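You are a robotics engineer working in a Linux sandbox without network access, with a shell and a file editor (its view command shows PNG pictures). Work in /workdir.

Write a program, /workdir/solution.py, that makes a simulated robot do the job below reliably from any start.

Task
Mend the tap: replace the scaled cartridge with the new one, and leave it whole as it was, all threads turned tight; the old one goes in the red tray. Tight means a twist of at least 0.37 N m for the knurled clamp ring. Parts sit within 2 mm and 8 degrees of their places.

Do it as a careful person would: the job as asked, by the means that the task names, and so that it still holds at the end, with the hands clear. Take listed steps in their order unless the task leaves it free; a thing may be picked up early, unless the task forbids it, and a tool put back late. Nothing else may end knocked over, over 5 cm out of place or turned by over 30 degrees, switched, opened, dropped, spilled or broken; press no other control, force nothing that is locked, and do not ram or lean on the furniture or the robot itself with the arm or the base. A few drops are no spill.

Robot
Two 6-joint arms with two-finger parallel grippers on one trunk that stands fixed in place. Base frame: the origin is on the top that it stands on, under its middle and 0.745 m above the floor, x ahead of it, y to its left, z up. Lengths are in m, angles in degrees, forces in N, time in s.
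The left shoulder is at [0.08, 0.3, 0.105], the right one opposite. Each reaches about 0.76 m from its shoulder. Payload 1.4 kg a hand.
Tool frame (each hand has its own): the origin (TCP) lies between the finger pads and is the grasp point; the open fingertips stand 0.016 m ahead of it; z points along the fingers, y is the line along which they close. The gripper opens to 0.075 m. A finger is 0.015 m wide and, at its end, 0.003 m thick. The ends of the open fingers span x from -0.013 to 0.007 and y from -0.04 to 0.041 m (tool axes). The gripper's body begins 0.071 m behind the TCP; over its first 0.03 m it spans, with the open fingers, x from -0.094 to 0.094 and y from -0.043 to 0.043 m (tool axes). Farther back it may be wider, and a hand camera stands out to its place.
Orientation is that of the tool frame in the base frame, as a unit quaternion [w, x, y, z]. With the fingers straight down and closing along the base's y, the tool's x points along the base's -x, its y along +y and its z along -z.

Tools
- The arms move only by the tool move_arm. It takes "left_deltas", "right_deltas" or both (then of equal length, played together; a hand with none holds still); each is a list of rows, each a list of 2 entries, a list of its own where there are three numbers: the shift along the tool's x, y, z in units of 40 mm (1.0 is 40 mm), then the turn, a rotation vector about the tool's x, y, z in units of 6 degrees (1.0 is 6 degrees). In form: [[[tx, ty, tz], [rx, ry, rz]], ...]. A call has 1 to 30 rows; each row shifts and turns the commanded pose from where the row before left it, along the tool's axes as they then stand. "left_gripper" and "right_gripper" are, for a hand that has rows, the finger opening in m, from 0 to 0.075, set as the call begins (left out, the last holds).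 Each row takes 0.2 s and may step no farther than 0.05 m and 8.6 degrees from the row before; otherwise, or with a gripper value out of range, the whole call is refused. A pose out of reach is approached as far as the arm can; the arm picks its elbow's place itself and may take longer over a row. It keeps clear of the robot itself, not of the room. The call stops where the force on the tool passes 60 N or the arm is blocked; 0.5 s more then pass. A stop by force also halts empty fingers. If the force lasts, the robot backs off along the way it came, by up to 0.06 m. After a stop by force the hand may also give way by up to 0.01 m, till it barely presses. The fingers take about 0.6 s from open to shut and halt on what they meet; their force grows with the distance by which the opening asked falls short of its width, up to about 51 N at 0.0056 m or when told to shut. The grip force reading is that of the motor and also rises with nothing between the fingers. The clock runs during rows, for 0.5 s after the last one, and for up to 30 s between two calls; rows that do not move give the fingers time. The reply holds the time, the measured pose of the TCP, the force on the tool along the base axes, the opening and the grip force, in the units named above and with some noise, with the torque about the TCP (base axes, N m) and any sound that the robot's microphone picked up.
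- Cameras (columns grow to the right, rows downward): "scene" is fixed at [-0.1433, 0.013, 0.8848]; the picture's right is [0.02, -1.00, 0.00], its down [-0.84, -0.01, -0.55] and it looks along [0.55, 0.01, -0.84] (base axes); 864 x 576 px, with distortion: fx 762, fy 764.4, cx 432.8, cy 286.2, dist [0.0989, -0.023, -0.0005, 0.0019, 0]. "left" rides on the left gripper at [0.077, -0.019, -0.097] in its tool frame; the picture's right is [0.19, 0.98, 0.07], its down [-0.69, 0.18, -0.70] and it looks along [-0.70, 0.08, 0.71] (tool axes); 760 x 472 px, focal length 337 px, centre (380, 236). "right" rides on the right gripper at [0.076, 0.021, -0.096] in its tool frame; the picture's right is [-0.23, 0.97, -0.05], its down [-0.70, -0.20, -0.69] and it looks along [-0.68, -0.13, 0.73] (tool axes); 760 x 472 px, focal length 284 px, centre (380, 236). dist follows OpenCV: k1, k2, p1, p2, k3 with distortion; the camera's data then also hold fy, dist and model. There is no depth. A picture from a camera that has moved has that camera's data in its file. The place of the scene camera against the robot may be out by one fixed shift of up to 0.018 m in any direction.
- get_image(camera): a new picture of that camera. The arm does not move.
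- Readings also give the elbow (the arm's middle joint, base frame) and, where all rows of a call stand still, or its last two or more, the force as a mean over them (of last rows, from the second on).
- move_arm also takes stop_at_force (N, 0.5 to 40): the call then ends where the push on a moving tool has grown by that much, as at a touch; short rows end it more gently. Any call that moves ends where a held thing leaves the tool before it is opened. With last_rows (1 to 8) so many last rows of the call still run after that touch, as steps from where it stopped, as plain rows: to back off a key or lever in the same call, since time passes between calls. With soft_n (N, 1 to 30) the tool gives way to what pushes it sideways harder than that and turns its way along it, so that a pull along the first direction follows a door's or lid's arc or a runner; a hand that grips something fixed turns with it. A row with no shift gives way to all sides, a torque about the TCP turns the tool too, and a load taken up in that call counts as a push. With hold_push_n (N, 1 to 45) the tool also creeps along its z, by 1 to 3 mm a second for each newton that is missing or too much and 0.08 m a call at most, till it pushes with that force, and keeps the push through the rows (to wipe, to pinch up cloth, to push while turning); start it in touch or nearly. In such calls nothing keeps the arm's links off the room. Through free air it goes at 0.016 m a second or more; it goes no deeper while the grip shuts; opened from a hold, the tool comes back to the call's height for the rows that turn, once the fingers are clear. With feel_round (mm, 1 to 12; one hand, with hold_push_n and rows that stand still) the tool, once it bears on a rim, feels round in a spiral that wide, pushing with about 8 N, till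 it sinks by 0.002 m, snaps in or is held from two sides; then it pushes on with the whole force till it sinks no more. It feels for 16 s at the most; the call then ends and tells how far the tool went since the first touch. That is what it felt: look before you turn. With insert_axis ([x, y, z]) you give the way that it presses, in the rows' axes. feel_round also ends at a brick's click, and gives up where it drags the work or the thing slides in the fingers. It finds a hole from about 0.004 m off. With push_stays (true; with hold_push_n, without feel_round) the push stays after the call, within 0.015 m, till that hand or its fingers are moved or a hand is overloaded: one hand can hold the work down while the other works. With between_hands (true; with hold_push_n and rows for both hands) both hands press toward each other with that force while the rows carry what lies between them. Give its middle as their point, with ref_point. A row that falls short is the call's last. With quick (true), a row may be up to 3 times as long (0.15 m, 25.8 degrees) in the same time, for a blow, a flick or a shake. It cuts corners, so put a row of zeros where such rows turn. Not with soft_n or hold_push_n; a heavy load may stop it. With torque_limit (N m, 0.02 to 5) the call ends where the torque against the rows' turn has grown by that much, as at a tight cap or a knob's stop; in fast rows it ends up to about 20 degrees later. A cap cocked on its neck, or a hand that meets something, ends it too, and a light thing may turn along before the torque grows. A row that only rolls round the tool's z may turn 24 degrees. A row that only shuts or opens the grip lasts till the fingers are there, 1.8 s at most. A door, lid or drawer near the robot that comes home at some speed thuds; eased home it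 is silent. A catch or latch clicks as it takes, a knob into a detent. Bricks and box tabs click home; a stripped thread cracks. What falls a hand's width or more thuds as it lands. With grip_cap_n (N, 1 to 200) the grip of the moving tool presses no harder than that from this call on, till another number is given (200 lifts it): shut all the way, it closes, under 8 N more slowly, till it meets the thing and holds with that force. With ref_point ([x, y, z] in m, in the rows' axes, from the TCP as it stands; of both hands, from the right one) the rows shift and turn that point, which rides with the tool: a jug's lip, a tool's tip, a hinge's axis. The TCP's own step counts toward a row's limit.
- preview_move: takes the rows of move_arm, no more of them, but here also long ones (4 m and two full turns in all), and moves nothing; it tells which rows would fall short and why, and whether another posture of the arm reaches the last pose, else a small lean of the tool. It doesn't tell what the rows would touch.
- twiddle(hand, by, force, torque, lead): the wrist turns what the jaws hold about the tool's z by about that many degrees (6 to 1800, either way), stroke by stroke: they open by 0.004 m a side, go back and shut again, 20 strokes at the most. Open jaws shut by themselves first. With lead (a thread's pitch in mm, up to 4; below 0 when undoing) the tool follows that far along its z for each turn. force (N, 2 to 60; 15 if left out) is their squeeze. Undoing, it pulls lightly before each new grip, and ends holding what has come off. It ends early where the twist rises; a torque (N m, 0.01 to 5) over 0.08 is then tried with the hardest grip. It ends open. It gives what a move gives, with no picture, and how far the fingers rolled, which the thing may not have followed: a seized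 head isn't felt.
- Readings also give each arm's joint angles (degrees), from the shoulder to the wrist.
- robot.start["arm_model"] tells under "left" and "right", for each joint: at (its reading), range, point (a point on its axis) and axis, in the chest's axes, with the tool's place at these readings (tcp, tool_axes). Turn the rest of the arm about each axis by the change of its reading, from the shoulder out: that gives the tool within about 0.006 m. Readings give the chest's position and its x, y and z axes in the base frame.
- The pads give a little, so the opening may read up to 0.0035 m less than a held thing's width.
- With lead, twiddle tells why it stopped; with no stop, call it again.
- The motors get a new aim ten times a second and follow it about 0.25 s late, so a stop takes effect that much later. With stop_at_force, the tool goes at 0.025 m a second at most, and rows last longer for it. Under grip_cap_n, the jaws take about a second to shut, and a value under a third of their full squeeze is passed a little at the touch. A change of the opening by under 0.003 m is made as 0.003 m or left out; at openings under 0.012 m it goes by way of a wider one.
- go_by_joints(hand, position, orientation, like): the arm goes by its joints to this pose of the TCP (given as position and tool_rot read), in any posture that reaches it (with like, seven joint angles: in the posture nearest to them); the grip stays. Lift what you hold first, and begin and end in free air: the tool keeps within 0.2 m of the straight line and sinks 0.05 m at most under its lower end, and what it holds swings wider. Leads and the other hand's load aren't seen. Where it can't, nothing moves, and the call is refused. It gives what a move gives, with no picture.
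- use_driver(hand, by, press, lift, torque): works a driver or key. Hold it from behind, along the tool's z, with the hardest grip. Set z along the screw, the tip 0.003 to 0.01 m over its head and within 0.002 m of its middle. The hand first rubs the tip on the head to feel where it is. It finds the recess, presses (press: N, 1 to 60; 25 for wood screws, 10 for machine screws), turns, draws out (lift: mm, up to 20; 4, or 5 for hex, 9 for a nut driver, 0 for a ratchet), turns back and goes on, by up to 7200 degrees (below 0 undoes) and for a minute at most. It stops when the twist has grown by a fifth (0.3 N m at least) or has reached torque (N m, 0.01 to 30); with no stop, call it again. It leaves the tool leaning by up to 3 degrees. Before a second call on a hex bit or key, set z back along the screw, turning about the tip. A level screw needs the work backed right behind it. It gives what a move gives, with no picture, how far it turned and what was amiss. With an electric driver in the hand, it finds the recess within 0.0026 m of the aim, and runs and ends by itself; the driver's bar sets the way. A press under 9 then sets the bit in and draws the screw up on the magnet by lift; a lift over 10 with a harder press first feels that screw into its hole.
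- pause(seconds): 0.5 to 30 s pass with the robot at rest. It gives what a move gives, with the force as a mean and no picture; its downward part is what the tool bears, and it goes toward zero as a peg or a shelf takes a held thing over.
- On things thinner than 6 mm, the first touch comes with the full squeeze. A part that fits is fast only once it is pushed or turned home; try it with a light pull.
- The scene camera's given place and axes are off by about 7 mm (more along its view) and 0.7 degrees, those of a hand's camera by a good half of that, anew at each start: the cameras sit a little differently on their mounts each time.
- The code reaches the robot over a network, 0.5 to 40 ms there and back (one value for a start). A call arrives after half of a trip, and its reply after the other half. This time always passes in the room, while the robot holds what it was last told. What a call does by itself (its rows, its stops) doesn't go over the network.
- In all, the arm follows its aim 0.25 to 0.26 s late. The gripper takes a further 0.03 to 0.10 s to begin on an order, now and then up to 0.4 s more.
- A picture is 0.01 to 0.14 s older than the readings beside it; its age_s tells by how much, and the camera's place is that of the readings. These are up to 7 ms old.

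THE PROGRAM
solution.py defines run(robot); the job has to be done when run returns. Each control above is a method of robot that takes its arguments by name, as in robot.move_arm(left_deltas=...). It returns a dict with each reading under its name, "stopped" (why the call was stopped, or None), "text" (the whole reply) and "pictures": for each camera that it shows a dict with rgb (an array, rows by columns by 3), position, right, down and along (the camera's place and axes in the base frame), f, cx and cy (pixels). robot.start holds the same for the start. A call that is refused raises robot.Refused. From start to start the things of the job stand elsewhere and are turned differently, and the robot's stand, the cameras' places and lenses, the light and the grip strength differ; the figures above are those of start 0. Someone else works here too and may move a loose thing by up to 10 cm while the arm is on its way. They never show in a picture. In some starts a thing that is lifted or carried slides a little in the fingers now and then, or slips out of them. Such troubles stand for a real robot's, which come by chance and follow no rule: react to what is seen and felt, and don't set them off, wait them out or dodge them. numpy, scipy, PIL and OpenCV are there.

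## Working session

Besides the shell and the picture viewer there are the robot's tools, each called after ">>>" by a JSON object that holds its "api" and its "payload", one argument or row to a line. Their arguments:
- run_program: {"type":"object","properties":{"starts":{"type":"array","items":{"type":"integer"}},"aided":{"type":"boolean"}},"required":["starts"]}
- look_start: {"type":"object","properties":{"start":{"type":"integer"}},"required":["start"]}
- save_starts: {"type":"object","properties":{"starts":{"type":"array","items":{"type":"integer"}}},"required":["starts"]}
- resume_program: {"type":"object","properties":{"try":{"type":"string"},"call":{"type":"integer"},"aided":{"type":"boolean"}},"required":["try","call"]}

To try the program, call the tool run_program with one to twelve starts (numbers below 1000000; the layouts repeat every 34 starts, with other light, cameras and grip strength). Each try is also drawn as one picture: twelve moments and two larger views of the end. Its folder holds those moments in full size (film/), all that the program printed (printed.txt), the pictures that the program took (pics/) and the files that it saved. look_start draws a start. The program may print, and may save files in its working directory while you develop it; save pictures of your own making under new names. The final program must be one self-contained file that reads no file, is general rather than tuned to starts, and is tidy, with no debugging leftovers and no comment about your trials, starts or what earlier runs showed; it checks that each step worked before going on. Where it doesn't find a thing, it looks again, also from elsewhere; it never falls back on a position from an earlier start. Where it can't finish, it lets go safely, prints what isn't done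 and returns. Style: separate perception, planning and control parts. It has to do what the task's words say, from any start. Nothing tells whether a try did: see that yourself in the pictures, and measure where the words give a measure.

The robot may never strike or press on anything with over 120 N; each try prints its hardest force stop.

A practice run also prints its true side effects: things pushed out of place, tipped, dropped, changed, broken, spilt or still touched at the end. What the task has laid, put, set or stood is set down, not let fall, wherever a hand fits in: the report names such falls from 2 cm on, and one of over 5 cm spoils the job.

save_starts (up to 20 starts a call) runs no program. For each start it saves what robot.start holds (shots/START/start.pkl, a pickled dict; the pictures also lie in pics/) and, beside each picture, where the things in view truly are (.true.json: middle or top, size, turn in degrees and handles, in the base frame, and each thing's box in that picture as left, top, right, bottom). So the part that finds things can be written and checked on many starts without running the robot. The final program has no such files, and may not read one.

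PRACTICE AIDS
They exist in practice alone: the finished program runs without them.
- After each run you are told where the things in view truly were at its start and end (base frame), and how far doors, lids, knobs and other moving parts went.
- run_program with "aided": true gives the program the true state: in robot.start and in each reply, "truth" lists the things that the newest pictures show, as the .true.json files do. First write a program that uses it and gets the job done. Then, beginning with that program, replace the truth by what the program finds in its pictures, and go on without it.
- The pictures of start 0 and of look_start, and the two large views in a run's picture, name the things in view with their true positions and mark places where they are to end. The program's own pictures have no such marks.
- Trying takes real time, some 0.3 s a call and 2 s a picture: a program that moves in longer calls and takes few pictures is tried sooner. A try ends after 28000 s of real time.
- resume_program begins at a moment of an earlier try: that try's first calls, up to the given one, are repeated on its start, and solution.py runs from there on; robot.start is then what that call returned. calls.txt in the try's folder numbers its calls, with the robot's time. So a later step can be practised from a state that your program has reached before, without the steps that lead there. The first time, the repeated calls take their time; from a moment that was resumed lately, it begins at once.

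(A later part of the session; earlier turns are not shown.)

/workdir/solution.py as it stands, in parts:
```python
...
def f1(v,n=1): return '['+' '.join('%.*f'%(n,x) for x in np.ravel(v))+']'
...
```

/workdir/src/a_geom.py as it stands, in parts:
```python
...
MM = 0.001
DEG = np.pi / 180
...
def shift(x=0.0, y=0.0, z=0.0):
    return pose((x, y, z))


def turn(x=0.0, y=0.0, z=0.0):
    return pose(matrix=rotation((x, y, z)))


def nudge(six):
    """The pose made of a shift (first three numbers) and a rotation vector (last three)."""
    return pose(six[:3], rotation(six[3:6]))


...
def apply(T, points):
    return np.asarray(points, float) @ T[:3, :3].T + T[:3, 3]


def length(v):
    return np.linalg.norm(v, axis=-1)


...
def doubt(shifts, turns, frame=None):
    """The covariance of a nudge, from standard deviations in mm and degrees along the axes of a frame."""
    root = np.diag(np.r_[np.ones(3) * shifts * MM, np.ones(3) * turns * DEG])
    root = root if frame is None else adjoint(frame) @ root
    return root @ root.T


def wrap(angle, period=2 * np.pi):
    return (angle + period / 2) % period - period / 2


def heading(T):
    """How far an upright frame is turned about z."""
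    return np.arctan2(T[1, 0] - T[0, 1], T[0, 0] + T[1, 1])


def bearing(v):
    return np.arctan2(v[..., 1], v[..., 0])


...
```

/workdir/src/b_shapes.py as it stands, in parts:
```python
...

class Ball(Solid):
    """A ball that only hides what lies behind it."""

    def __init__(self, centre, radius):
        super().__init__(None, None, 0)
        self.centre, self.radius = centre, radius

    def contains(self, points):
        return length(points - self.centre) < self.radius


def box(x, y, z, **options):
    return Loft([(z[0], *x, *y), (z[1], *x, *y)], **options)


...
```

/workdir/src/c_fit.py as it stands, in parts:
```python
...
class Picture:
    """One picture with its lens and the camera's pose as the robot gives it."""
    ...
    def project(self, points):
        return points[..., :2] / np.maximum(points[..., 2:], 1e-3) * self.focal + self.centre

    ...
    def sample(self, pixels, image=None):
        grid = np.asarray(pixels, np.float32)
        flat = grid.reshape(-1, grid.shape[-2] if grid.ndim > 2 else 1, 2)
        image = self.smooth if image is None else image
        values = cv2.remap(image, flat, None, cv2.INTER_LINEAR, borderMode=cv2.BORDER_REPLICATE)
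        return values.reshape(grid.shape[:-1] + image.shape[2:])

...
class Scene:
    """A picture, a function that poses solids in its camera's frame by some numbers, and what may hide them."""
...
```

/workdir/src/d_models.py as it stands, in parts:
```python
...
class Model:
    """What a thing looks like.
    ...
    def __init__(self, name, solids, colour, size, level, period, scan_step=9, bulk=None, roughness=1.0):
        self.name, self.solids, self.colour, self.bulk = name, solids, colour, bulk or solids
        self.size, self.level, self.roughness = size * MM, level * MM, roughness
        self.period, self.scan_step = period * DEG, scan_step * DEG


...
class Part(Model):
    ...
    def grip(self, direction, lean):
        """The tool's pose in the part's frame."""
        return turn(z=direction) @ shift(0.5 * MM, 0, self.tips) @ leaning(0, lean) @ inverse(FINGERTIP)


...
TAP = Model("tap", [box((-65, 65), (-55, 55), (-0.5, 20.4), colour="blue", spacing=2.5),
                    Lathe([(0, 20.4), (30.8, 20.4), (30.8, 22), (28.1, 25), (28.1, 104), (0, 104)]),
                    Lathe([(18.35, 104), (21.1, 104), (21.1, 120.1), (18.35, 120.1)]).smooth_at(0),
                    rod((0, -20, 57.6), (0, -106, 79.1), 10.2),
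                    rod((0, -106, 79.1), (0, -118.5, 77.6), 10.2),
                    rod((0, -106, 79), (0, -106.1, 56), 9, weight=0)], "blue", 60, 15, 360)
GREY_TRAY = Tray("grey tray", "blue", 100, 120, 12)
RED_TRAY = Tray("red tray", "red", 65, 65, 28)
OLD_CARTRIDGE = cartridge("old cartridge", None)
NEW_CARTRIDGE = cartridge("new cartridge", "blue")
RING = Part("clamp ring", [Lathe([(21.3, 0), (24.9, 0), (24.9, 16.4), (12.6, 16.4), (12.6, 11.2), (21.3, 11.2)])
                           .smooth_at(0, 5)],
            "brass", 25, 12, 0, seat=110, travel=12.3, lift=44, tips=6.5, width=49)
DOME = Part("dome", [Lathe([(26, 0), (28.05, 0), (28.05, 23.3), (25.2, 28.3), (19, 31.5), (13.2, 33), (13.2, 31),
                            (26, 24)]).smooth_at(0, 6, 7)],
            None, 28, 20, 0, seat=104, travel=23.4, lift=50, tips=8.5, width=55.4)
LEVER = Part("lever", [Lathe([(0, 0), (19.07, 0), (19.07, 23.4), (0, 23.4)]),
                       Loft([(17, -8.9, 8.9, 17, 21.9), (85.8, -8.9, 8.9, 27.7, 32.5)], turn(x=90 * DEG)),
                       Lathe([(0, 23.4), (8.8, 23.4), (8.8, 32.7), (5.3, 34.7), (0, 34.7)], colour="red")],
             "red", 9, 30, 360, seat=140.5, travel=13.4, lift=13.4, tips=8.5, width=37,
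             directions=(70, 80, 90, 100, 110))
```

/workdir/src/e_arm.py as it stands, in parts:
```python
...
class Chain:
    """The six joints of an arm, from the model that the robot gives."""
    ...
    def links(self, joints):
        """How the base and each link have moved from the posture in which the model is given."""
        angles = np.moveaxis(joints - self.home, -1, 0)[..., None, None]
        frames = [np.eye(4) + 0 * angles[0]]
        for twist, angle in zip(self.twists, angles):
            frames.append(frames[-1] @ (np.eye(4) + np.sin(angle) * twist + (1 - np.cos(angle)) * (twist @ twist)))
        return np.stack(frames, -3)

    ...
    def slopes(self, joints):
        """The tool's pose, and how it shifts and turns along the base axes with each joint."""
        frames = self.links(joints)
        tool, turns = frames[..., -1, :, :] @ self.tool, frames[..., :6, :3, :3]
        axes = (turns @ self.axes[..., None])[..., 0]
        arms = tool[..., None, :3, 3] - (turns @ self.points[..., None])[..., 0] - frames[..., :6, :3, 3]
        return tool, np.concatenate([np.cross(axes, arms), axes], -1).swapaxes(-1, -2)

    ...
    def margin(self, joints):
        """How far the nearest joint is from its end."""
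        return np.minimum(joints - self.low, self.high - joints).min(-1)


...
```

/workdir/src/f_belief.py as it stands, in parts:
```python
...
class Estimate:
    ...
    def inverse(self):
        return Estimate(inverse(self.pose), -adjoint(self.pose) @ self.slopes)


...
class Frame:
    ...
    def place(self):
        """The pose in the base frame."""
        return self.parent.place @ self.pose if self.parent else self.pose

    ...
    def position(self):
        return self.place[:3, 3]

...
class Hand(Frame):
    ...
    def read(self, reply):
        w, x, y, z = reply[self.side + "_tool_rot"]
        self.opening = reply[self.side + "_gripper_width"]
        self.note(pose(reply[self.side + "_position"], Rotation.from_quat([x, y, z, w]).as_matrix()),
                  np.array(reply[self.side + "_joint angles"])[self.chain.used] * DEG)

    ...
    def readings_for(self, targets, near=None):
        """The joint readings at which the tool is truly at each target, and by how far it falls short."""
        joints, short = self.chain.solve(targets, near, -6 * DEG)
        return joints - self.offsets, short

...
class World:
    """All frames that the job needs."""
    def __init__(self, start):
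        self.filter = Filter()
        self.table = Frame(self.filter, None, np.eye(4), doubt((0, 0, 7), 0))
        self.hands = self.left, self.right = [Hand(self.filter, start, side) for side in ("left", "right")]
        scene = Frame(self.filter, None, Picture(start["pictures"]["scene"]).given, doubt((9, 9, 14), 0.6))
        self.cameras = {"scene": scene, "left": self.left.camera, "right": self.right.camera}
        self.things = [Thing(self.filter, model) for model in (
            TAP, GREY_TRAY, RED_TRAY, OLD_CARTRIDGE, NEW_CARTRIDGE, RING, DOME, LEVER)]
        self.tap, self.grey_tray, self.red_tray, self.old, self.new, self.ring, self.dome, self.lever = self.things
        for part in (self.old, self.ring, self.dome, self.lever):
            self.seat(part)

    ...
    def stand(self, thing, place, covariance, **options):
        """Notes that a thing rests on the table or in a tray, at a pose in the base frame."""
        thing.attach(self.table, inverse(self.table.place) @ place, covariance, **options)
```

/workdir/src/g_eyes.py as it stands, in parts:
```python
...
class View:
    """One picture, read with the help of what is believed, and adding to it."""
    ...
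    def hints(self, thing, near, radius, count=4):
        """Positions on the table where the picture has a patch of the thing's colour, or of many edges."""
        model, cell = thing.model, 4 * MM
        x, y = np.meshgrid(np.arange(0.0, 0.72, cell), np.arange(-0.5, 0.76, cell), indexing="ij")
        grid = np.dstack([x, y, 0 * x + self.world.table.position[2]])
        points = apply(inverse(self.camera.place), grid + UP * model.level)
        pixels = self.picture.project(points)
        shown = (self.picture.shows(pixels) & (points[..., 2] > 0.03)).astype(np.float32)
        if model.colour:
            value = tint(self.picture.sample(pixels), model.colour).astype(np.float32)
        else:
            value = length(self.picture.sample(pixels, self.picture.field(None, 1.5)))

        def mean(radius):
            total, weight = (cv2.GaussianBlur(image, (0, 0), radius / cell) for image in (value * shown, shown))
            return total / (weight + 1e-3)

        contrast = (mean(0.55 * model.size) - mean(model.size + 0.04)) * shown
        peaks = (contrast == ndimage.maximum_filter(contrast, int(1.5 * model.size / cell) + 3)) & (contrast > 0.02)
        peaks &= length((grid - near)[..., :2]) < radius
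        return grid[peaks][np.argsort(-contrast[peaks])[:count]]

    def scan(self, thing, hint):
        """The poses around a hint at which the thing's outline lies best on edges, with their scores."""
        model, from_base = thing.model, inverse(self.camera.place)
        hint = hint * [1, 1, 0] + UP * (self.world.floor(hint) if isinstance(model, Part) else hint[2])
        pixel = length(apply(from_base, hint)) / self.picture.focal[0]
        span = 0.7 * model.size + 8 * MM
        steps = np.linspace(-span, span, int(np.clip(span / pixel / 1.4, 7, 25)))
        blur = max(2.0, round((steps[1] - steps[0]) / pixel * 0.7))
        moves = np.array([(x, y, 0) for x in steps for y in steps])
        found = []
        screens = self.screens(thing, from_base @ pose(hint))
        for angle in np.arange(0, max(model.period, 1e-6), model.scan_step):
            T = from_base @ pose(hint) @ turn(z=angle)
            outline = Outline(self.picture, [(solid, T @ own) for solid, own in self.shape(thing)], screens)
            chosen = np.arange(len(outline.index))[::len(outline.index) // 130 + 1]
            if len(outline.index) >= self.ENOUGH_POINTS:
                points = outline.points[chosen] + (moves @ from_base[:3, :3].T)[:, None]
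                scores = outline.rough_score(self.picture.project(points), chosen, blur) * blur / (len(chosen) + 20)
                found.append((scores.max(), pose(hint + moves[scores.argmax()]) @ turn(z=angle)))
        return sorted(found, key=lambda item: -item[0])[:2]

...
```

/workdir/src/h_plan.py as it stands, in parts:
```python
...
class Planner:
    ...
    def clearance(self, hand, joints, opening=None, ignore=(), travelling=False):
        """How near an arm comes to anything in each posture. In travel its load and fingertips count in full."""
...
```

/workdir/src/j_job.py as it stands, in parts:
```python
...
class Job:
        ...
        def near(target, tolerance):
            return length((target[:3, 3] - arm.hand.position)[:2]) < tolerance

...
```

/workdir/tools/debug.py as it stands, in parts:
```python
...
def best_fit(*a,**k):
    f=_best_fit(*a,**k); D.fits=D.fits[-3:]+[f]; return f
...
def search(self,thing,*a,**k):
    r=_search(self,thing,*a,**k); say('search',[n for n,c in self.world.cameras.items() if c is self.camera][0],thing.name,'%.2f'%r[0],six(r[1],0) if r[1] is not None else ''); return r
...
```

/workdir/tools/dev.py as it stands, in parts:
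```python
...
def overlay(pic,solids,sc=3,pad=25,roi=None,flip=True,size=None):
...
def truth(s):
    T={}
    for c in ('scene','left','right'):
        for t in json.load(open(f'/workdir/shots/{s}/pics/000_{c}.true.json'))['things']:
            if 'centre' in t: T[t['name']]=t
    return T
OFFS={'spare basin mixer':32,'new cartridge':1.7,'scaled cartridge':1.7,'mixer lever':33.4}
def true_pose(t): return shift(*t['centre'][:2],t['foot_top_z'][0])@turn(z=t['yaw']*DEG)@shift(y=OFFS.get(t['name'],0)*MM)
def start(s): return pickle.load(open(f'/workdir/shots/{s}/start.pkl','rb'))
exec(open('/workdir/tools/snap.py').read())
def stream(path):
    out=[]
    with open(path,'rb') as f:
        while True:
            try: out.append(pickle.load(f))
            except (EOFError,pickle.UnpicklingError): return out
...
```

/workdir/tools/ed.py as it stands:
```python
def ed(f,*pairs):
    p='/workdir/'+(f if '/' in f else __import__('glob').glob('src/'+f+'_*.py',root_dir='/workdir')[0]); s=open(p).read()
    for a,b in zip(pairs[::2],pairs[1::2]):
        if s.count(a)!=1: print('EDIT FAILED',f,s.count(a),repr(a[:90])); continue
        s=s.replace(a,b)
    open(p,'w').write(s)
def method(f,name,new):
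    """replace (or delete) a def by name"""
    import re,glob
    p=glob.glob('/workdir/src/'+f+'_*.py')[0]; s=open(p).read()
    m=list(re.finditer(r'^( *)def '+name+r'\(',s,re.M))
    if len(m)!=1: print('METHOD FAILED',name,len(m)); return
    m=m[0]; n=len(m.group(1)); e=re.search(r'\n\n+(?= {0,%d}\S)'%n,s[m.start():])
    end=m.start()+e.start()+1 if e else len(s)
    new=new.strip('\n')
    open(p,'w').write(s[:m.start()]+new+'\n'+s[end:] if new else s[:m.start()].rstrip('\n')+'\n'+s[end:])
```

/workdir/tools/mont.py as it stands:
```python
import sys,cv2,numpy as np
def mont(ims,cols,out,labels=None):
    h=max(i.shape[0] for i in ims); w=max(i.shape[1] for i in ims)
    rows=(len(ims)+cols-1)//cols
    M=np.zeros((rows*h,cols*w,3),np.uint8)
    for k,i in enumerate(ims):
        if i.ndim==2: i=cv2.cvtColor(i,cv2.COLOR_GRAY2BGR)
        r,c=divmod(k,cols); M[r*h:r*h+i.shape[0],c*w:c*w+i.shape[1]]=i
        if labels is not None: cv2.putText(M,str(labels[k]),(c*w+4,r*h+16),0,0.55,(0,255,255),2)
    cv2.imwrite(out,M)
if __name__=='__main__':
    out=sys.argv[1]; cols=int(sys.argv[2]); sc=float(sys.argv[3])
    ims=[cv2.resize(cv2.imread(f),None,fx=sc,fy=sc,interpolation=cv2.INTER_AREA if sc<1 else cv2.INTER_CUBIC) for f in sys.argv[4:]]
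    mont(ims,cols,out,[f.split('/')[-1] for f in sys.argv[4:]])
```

```bash
cd /workdir && export OMP_NUM_THREADS=1 OPENBLAS_NUM_THREADS=1; python3 - <<'E'
exec(open('/workdir/tools/dev.py').read())
ims=[]
for s in (0,2,5,8,10,14,17,21,25,28,31,33):
    w=World(start(s)); T=truth(s); pic=Picture(start(s)['pictures']['scene']); X=true_pose(T['mixer leaflet'])
    b=box((-210,210),(0,3),(0,297),frame=shift(y=-0.0965)@turn(x=-27*DEG),spacing=6)
    f=box((-210,210),(-96.5,96.5),(0,1),spacing=12)
    ims.append(overlay(pic,[(x,inverse(pic.given)@X) for x in (b,f)],roi=(0,0,pic.width,pic.height),size=480,flip=False))
mont(ims,3,'/tmp/a.png')
E
```

```text
(no output)
```

View /tmp/a.png

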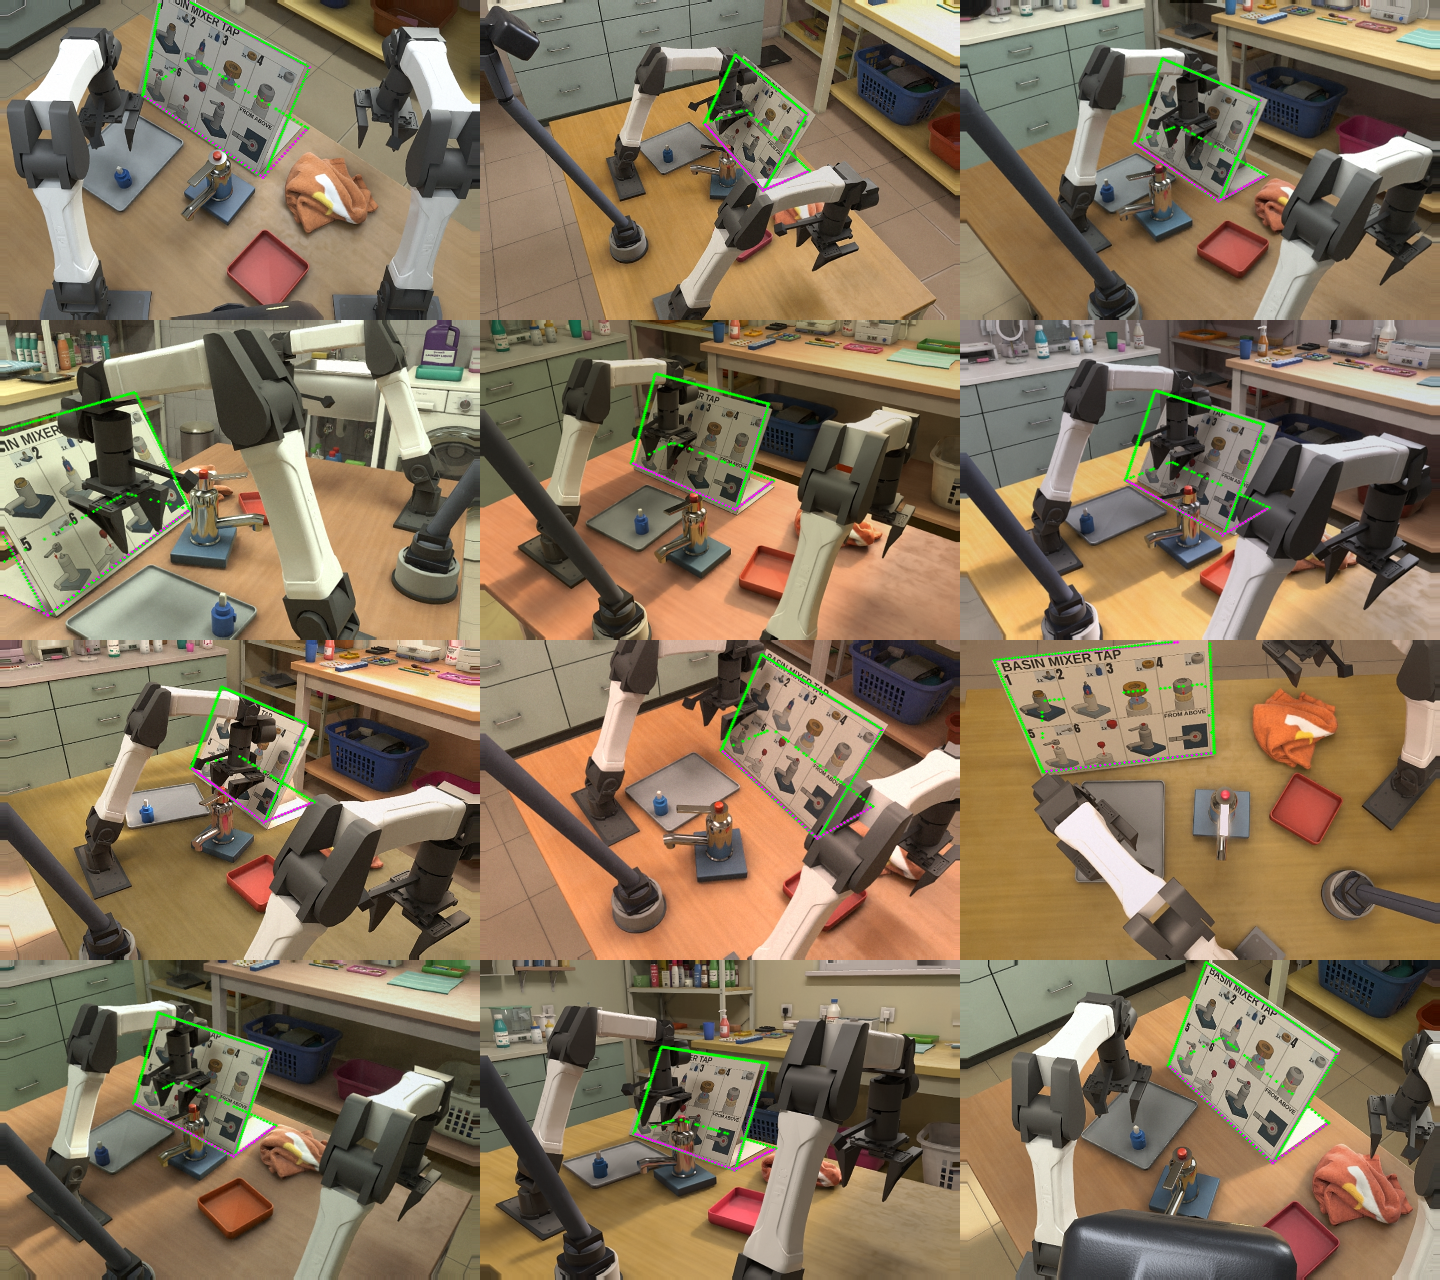

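```bash
cd /workdir && export OMP_NUM_THREADS=1 OPENBLAS_NUM_THREADS=1; python3 - <<'E'
exec(open('/workdir/tools/dev.py').read())
ims=[]
for s in (0,21,33,25,13,9):
    T=truth(s); pic=Picture(start(s)['pictures']['scene']); X=inverse(pic.given)@true_pose(T['mixer leaflet'])
    ref=box((-210,210),(0,1),(0,297),spacing=4)
    def so(n): 
        b=box((-210,210),(0,1),(0,297),frame=shift(y=-0.0965)@turn(x=-27*DEG-n[6]),spacing=4)
        return [(b,X@nudge(n))]
    pr=np.diag(np.r_[[0.008]*3,[0.5*DEG]*2,1*DEG,2*DEG]**2); f=best_fit(Scene(pic,so),pr); print(s,f.support,f.numbers[:3]*1000,f.numbers[3:]/DEG)
    b,Y=so(f.numbers)[0]; x,z=np.meshgrid(np.arange(-230,230),np.arange(320,-20,-1)); P=apply(Y@b.frame,np.dstack([x,0*x,z])*MM)
    ims.append(np.ascontiguousarray(pic.sample(pic.project(P),pic.rgb).astype(np.uint8)[...,::-1]))
mont(ims[:3],3,'/tmp/a.png')
E
```

```text
0 0.7692225651926584 [ -7.49 -11.15  13.21] [-0.27 -0.34 -0.38  2.93]
21 0.692265652136883 [-0.28 -7.26 22.71] [-0.42  0.78 -0.15  4.39]
33 0.8655198352925626 [ 2.27 -3.52 10.38] [-0.25 -0.62 -0.28  2.85]
25 0.8719962270501161 [ -2.05 -13.77  10.53] [-0.3  -0.37  0.49  3.68]
13 0.7417934924734326 [-15.78  -3.09  19.26] [-0.28  0.16 -0.36  2.41]
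9 0.6716428904369707 [  6.74 -10.8   -6.69] [-0.17 -0.24  1.7   3.51]
```

View /tmp/a.png

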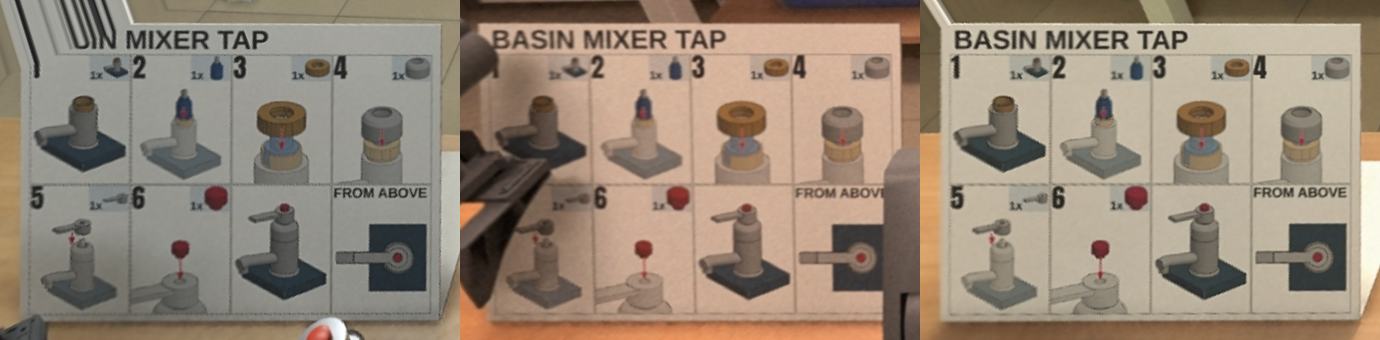

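```bash
cd /workdir && export OMP_NUM_THREADS=1 OPENBLAS_NUM_THREADS=1; cat > /tmp/e.py <<'E'
exec(open('tools/ed.py').read())
ed('d','''OLD_CARTRIDGE = ''','''LEAFLET = Model("leaflet", [box(*spans, frame=shift(y=-74 * MM) @ turn(x=-30 * DEG), spacing=8) for spans in (
    ((-210, 210), (0, 1), (0, 297)), ((-201, 0), (-0.2, 0), (7, 136)), ((0, 201), (-0.2, 0), (136, 265)),
    ((-101, 101), (-0.2, 0), (7, 265)))], None, 120, 128, 360, 6, roughness=3.0)
OLD_CARTRIDGE = ''')
ed('f','''            TAP, GREY_TRAY, RED_TRAY, OLD_CARTRIDGE, NEW_CARTRIDGE, RING, DOME, LEVER)]
        self.tap, self.grey_tray, self.red_tray, self.old, self.new, self.ring, self.dome, self.lever = self.things
''','''            TAP, GREY_TRAY, RED_TRAY, OLD_CARTRIDGE, NEW_CARTRIDGE, RING, DOME, LEVER, LEAFLET)]
        (self.tap, self.grey_tray, self.red_tray, self.old, self.new, self.ring, self.dome, self.lever,
         self.leaflet) = self.things
''')
ed('tools/snap.py',"'mixer lever':33.4}","'mixer lever':33.4,'mixer leaflet':-22.5}")
ed('tools/dev.py',"'mixer lever':33.4}","'mixer lever':33.4,'mixer leaflet':-22.5}")
E
python3 /tmp/e.py; cat > tools/t_leaf.py <<'E'
exec(open('/workdir/tools/dev.py').read())
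o=[]
for s in eval(sys.argv[1]):
    w=World(start(s)); T=truth(s); v=View(w,'scene',start(s)['pictures']['scene']); t0=time.time()
    su,pl=v.search(w.leaflet,np.array([0.5,0.2,0]),0.3); X=true_pose(T['mixer leaflet'])
    o.append('%d:%.2f %s'%(s,su,'-' if pl is None else '%d/%d'%(length(pl[:2,3]-X[:2,3])*1000,wrap(heading(pl)-heading(X))/DEG)))
print(' | '.join(o),time.time()-t0)
E
python3 tools/t_leaf.py "range(20)" & python3 tools/t_leaf.py "range(20,40)"; wait
```

```text
0:0.71 158/-178 | 1:0.43 211/173 | 2:0.52 29/-1 | 3:0.68 159/179 | 4:0.43 93/0 | 5:0.53 5/0 | 6:0.62 17/0 | 7:0.32 243/178 | 8:0.19 249/83 | 9:0.42 86/0 | 10:0.56 42/0 | 11:0.42 102/-1 | 12:0.60 16/0 | 13:0.23 278/77 | 14:0.40 35/-1 | 15:0.45 126/179 | 16:0.60 28/0 | 17:0.40 304/-176 | 18:0.50 39/0 | 19:0.29 232/-90 0.8636274337768555
20:0.73 137/-179 | 21:0.43 223/-2 | 22:0.54 41/0 | 23:0.64 180/179 | 24:0.59 12/0 | 25:0.18 254/-19 | 26:0.50 169/179 | 27:0.62 5/0 | 28:0.54 3/0 | 29:0.49 24/-1 | 30:0.51 27/0 | 31:0.36 124/142 | 32:0.41 198/177 | 33:0.61 185/-178 | 34:0.39 307/-86 | 35:0.70 141/179 | 36:0.55 6/0 | 37:0.62 18/0 | 38:0.32 122/0 | 39:0.20 188/135 1.828554630279541
```

```bash
cd /workdir && export OMP_NUM_THREADS=1 OPENBLAS_NUM_THREADS=1; cat > /tmp/e.py <<'E'
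exec(open('tools/ed.py').read())
ed('b','''class Ball(Solid):''','''class Panel(Loft):
    """A flat rectangle that shows only from its front, which faces -y."""

    def __init__(self, x, z, frame):
        super().__init__([(height, *x, 0, 0.2) for height in z], frame, spacing=8)

    def edges(self, eye):
        rows = super().edges(eye)
        rows[:, 9] *= eye[1] < -0.1 * length(eye)
        return rows


class Ball(Solid):''')
ed('d','''[box(*spans, frame=shift(y=-74 * MM) @ turn(x=-30 * DEG), spacing=8) for spans in (
    ((-210, 210), (0, 1), (0, 297)), ((-201, 0), (-0.2, 0), (7, 136)), ((0, 201), (-0.2, 0), (136, 265)),
    ((-101, 101), (-0.2, 0), (7, 265)))], None, 120, 128, 360, 6, roughness=3.0)''',
'''[Panel(x, z, shift(y=-74 * MM) @ turn(x=-30 * DEG)) for x, z in (
    ((-210, 210), (0, 297)), ((-201, 0), (7, 136)), ((0, 201), (136, 265)), ((-101, 101), (7, 265)))],
                None, 120, 128, 360, 6, roughness=3.0)''',
'''        self.period, self.scan_step = period * DEG, scan_step * DEG
''','''        self.period, self.scan_step, self.scan_span = period * DEG, scan_step * DEG, (0.7 * size + 8) * MM
''')
ed('g','''        span = 0.7 * model.size + 8 * MM
        steps = np.linspace(-span, span, int(np.clip(span / pixel / 1.4, 7, 25)))''','''        steps = np.linspace(-1, 1, int(np.clip(model.scan_span / pixel / 1.4, 7, 25))) * model.scan_span''',
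'''        model, cell = thing.model, 4 * MM
''','''        model, cell = thing.model, 4 * MM
        if radius < 2.6 * model.scan_span:
            steps = np.array([-0.6, 0, 0.6]) * radius
            return np.array([(near[0] + x, near[1] + y, self.world.table.position[2]) for x in steps for y in steps])
''')
E
python3 /tmp/e.py; cat > tools/t_leaf.py <<'E'
exec(open('/workdir/tools/dev.py').read())
o=[]
for s in eval(sys.argv[1]):
    w=World(start(s)); T=truth(s); v=View(w,'scene',start(s)['pictures']['scene']); t0=time.time()
    m=(true_pose(T['spare basin mixer'])[:3,3]+true_pose(T['grey spares tray'])[:3,3])/2
    su,pl=v.search(w.leaflet,m+[0.23,0,0],0.22); X=true_pose(T['mixer leaflet'])
    o.append('%d:%.2f %s (%d %d)'%(s,su,'-' if pl is None else '%d/%d'%(length(pl[:2,3]-X[:2,3])*1000,wrap(heading(pl)-heading(X))/DEG),*((X[:2,3]-m[:2])*100)))
print(' | '.join(o),time.time()-t0)
E
python3 tools/t_leaf.py "range(20)" & python3 tools/t_leaf.py "range(20,40)"; wait
```

```text
0:0.58 12/0 (19 -9) | 1:0.42 47/-1 (24 8) | 2:0.53 17/-1 (20 0) | 3:0.63 13/-1 (22 -1) | 4:0.63 12/0 (18 -14) | 5:0.53 3/0 (24 6) | 6:0.62 4/0 (27 2) | 7:0.59 40/0 (22 10) | 8:0.61 113/2 (20 0) | 9:0.58 35/0 (20 1) | 10:0.57 50/0 (25 12) | 11:0.52 27/0 (25 9) | 12:0.58 89/0 (24 0) | 13:0.55 23/0 (27 5) | 14:0.40 29/-1 (21 6) | 15:0.65 32/-1 (19 7) | 16:0.58 29/0 (23 3) | 17:0.55 45/0 (22 7) | 18:0.51 37/0 (18 17) | 19:0.54 8/0 (26 -1) 4.242773532867432
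20:0.62 21/0 (29 -10) | 21:0.54 26/0 (28 0) | 22:0.56 42/0 (23 4) | 23:0.59 32/-1 (27 -7) | 24:0.59 4/0 (26 4) | 25:0.65 14/0 (23 -7) | 26:0.56 15/0 (19 -14) | 27:0.61 5/0 (21 4) | 28:0.55 2/0 (19 2) | 29:0.49 25/-1 (24 10) | 30:0.53 23/0 (22 0) | 31:0.54 17/0 (21 6) | 32:0.57 29/0 (20 7) | 33:0.61 3/0 (22 -14) | 34:0.58 21/0 (19 -9) | 35:0.57 11/-1 (24 8) | 36:0.52 15/0 (20 0) | 37:0.61 31/0 (22 -1) | 38:0.54 30/0 (18 -14) | 39:0.63 41/0 (24 6) 5.263653755187988
```

```bash
cd /workdir && export OMP_NUM_THREADS=1 OPENBLAS_NUM_THREADS=1
python3 - <<'E'
exec(open('/workdir/tools/dev.py').read())
import matplotlib; matplotlib.use('Agg')
E
python3 - <<'E'
exec(open('/workdir/tools/dev.py').read())
for name in ('020_start2','020_start3','020_start9','020_start10','019_start5','018_start0'):
    M=stream(f'runs/{name}/moves.pkl'); st=pickle.load(open(f'runs/{name}/looks.pkl','rb')); ch=Chain(st,'left')
    R=[m for m in M if m['side']=='left' and 'move' in m['by'] and np.abs(m['F']).max()<9]
    q=np.array([m['q'] for m in R]); e=np.array([m['aims'][-1]-m['q'] for m in R])/DEG
    d=np.array([np.vstack([m['aim0'],m['aims']])[-1]-np.vstack([m['aim0'],m['aims']])[-2] for m in R])/DEG
    T,S=ch.slopes(q); out=[]
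    fr=ch.links(q)
    for j in range(6):
        k=np.abs(d[:,j])>0.5
        # gravity features
        pts=[np.einsum('nij,j->ni',fr[:,l,:3,:],np.r_[p,1]) for l,p in ((3,ch.points[3]),(6,apply(ch.tool,[-0.03,0,-0.11])))]
        ax=np.einsum('nij,j->ni',fr[:,j,:3,:3],ch.axes[j]); o=np.einsum('nij,j->ni',fr[:,j,:3,:],np.r_[ch.points[j],1])
        g=[np.cross(ax,p-o)[:,2] for p in pts]; g=g[1]+(g[0] if j<3 else 0)
        res=[]
        for A in (np.c_[np.sign(d[:,j]),0*g+1],np.c_[np.sign(d[:,j]),0*g+1,g]):
            c=np.linalg.lstsq(A[k],e[k,j],rcond=1e-3)[0]; res.append(1.48*np.median(np.abs(A[k]@c-e[k,j])))
        out.append('%s %.2f>%.2f'%(f1(c,2),*res))
    print(name[4:],*out,sep=' | ')
E
```

```text
start2 | [0.24 0.04 0.00] 0.14>0.14 | [0.31 -0.11 -0.12] 0.23>0.22 | [0.39 1.24 2.74] 0.36>0.33 | [0.25 0.17 2.93] 0.28>0.26 | [0.21 -0.08 17.28] 0.21>0.16 | [0.30 -0.06 -0.00] 0.13>0.13
start3 | [0.24 0.23 0.00] 0.11>0.11 | [0.36 -0.06 0.08] 0.23>0.23 | [0.32 -0.32 -0.26] 0.29>0.29 | [0.26 0.34 6.54] 0.27>0.22 | [0.33 0.05 2.16] 0.09>0.10 | [0.28 0.18 -0.00] 0.16>0.16
start9 | [0.14 0.32 0.00] 0.51>0.51 | [0.32 -0.26 -0.45] 0.30>0.33 | [0.35 0.77 1.70] 0.31>0.30 | [0.31 -0.08 -0.32] 0.24>0.25 | [0.37 -0.01 -27.66] 0.24>0.23 | [0.20 0.20 0.00] 0.22>0.22
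start10 | [0.35 0.14 0.00] 0.13>0.13 | [0.31 0.04 0.32] 0.14>0.13 | [0.30 0.39 0.97] 0.26>0.26 | [0.25 -0.17 -4.79] 0.17>0.20 | [0.09 -0.11 10.87] 0.06>0.04 | [0.30 0.12 0.00] 0.16>0.16
start5 | [0.21 0.05 0.00] 0.28>0.28 | [0.24 -0.12 -0.13] 0.18>0.19 | [0.36 0.46 1.25] 0.25>0.22 | [0.20 0.23 5.41] 0.27>0.27 | [0.20 -0.22 17.24] 0.14>0.12 | [0.37 -0.03 -0.00] 0.32>0.32
start0 | [0.11 -0.03 0.00] 0.23>0.23 | [0.30 0.21 0.37] 0.16>0.17 | [0.26 -0.81 -1.48] 0.30>0.31 | [0.28 -0.29 -4.58] 0.18>0.19 | [0.27 -0.08 -12.04] 0.16>0.15 | [0.27 -0.07 0.00] 0.19>0.19Traceback (most recent call last):
  File "<stdin>", line 2, in <module>
ModuleNotFoundError: No module named 'matplotlib'
```

```bash
cd /workdir && export OMP_NUM_THREADS=1 OPENBLAS_NUM_THREADS=1; python3 - <<'E'
exec(open('/workdir/tools/dev.py').read())
o=[]
for s in range(40):
    T=truth(s); ch=Chain(start(s),'left')
    o.append('%d:%s/%d'%(s,int(length((true_pose(T['new cartridge'])[:3,3]-ch.foot)[:2])*1000) if 'new cartridge' in T else '?',length((true_pose(T['red tray'])[:3,3]-ch.foot)[:2])*1000))
print(*o); print(ch.low/DEG,ch.high/DEG,ch.points)
s=14; W=World(start(s)); T=truth(s); P=Planner(W); L=W.left
W.table.pose=shift(z=T['spare basin mixer']['foot_top_z'][0])
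for th,n in ((W.tap,'spare basin mixer'),(W.grey_tray,'grey spares tray'),(W.red_tray,'red tray'),(W.new,'new cartridge')): W.stand(th,true_pose(T[n]),doubt(1,1))
out=bearing(W.new.position-L.chain.foot)-heading(W.new.place); print(out/DEG)
for lean in (-30,-20,-10,0,10,20,30,40,50):
    X=W.new.place@np.array([NEW_CARTRIDGE.grip(out+d*DEG,lean*DEG) for d in range(0,181,20)])
    q,sh=L.readings_for(X); print(lean,*['%3d/%3d/%3d'%(L.chain.margin(a)/DEG,(a[2]-L.chain.low[2])/DEG,c*1000) if b<3e-4 else '     -     ' for a,b,c in zip(q,sh,P.clearance(L,q,0.03,[W.new]))])
E
```

```text
0:299/364 1:112/459 2:161/474 3:181/480 4:298/473 5:137/405 6:185/428 7:203/493 8:175/510 9:162/445 10:208/511 11:208/520 12:231/478 13:204/505 14:110/471 15:?/506 16:122/431 17:215/405 18:210/471 19:146/482 20:303/429 21:144/569 22:212/370 23:322/425 24:148/454 25:318/409 26:322/424 27:139/513 28:166/388 29:199/514 30:232/455 31:197/464 32:?/436 33:348/458 34:299/364 35:112/459 36:161/474 37:182/480 38:298/473 39:137/406
[-148.  -88.    2.  -88.    2. -118.] [173. 118. 175.  88. 178. 118.] [[0.06 0.3  0.06]
 [0.08 0.3  0.1 ]
 [0.19 0.3  0.34]
 [0.44 0.3  0.36]
 [0.48 0.3  0.28]
 [0.44 0.3  0.25]]
-144.36125374648398
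-30   9/121/ -1   9/122/ 18  11/125/ 44  12/129/ 48  14/135/ 32  14/141/  3  13/147/-25   8/152/-72  -1/156/-114      -     
-20  13/126/-17  13/127/  8  14/129/ 44  15/132/ 48  15/136/ 21  14/141/  2  12/146/-32   8/149/-67   1/152/-94      -     
-10  17/130/-28  17/131/  2  17/133/ 45  16/135/ 30  16/138/ 12  14/141/  3  12/144/-32   8/147/-58      -           -     
0  20/135/-59  20/135/-14  19/136/ 31  18/137/ 13  16/139/  4  13/141/  5  10/142/-25   0/143/-40      -           -     
10  22/140/-86  22/140/-23  20/140/  8  18/140/ -2  15/140/ -1  11/140/  5   4/140/-13      -           -           -     
20  24/144/-103  23/144/-20  20/143/-12  16/141/-16  12/140/ -5   7/138/  8      -           -           -           -     
30  23/148/-97  22/147/-18  17/145/-31  12/143/-26   7/140/ -4      -           -           -           -           -     
40   9/152/-76  16/150/-42  10/147/-42   5/144/-31      -           -           -           -           -           -     
50      -       -2/152/-60   0/149/-50      -           -           -           -           -           -           -     
```

```bash
cd /workdir && for r in 020_start2 020_start3 020_start9 019_start5 019_start3; do echo == $r; awk '/>start_on (new|clamp)/{f=1;printf "\n"} />let_go/{f=0} f&&/ bear /{match($0,/up.: -?[0-9.]+/); u=substr($0,RSTART+5,RLENGTH-5); match($0,/ontap\[.*\]/); split(substr($0,RSTART+6),a," "); printf "%s:%s ",u,a[3]}' runs/$r/say.txt;  awk '/>pull_off/{f=1;printf "\n"} /see/{f=0} f&&/ bear /{match($0,/up.: -?[0-9.]+/); u=substr($0,RSTART+5,RLENGTH-5); match($0,/ontap\[.*\]/); split(substr($0,RSTART+6),a," "); printf "%d:%s ",u,a[3]}' runs/$r/say.txt; echo; done
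```

```text
== 020_start2

-2.5:30.8 -4.0:28.7 -8.0:25.3 -8.0:22.2 -8.0:17.8 -8.0:13.9 -8.0:9.8 -8.0:4.5 -8.0:-0.5 -8.0:-0.5 -12.0:-0.8 -16.0:-1.3 -20.0:-1.6 -24.0:-4.8 -24.0:-2.8 -28.0:-7.4 -28.0:-7.5 -32.0:-7.8 
-2.5:6.1 -4.0:3.7 
4:0.5 7:0.7 10:1.2 13:1.4 16:1.6 19:51.7 
4:0.4 7:9.0 7:20.8 7:36.5 
4:0.7 7:0.6 10:0.6 13:1.1 16:1.5 19:2.4 22:7.0 22:11.6 22:21.0 22:27.0 22:76.3 
== 020_start3

-2.5:30.7 -4.0:26.0 -4.0:21.3 -4.0:16.3 -4.0:11.1 -4.0:5.1 -4.0:0.1 -4.0:-0.2 -8.0:-0.6 -12.0:-0.9 -16.0:-1.6 -20.0:-2.0 -24.0:-2.5 -28.0:-7.9 -28.0:-7.7 -32.0:-8.4 
-2.5:3.8 -4.0:3.3 
4:0.6 7:0.8 10:1.6 13:1.8 16:12.4 16:52.0 
4:0.6 7:0.7 10:1.0 13:1.7 16:45.3 
4:0.8 7:0.9 10:1.1 13:2.0 16:2.2 19:3.3 22:9.0 22:24.6 22:{'up': 
== 020_start9

-2.5:28.0 -4.0:20.1 -4.0:11.2 -4.0:1.4 -4.0:-0.4 -8.0:-1.4 -12.0:-1.6 -16.0:-2.2 -20.0:-2.7 -24.0:-3.2 -28.0:-8.6 -28.0:-6.6 -32.0:-9.3 
-2.5:4.0 -4.0:3.6 
4:1.0 7:1.1 10:1.4 13:33.5 
4:0.8 7:8.2 7:18.9 7:32.0 
4:0.6 7:2.0 10:5.7 10:10.1 10:17.3 10:17.5 13:18.9 16:25.4 16:55.9 
== 019_start5

-2.5:29.9 -4.0:23.8 -4.0:17.5 -4.0:10.1 -4.0:3.4 -4.0:-0.4 -4.0:-0.3 -8.0:-0.5 -12.0:-0.7 -16.0:-1.2 -20.0:-2.1 -24.0:-3.3 -28.0:-5.0 -32.0:-5.3 
4:0.1 7:0.3 10:0.4 13:0.6 16:0.7 19:30.3 
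4:0.2 7:8.2 7:18.1 7:29.2 
4:0.1 7:0.3 10:0.4 13:2.1 16:7.6 16:15.8 16:19.7 16:24.0 16:29.8 16:55.5 
== 019_start3

-2.5:29.9 -4.0:23.4 -4.0:17.9 -4.0:12.7 -4.0:6.9 -4.0:0.5 -4.0:-0.2 -8.0:-0.7 -12.0:-1.3 -16.0:-1.7 -20.0:-2.0 -24.0:-2.4 -28.0:-6.8 -28.0:-7.2 -32.0:-8.7 
4:0.5 7:0.7 10:1.2 13:1.4 16:2.0 19:48.0 
4:0.5 7:14.7 7:30.8 
4:0.5 7:1.0 10:1.1 13:1.4 16:2.1 19:4.1 22:11.2 22:54.4 
```

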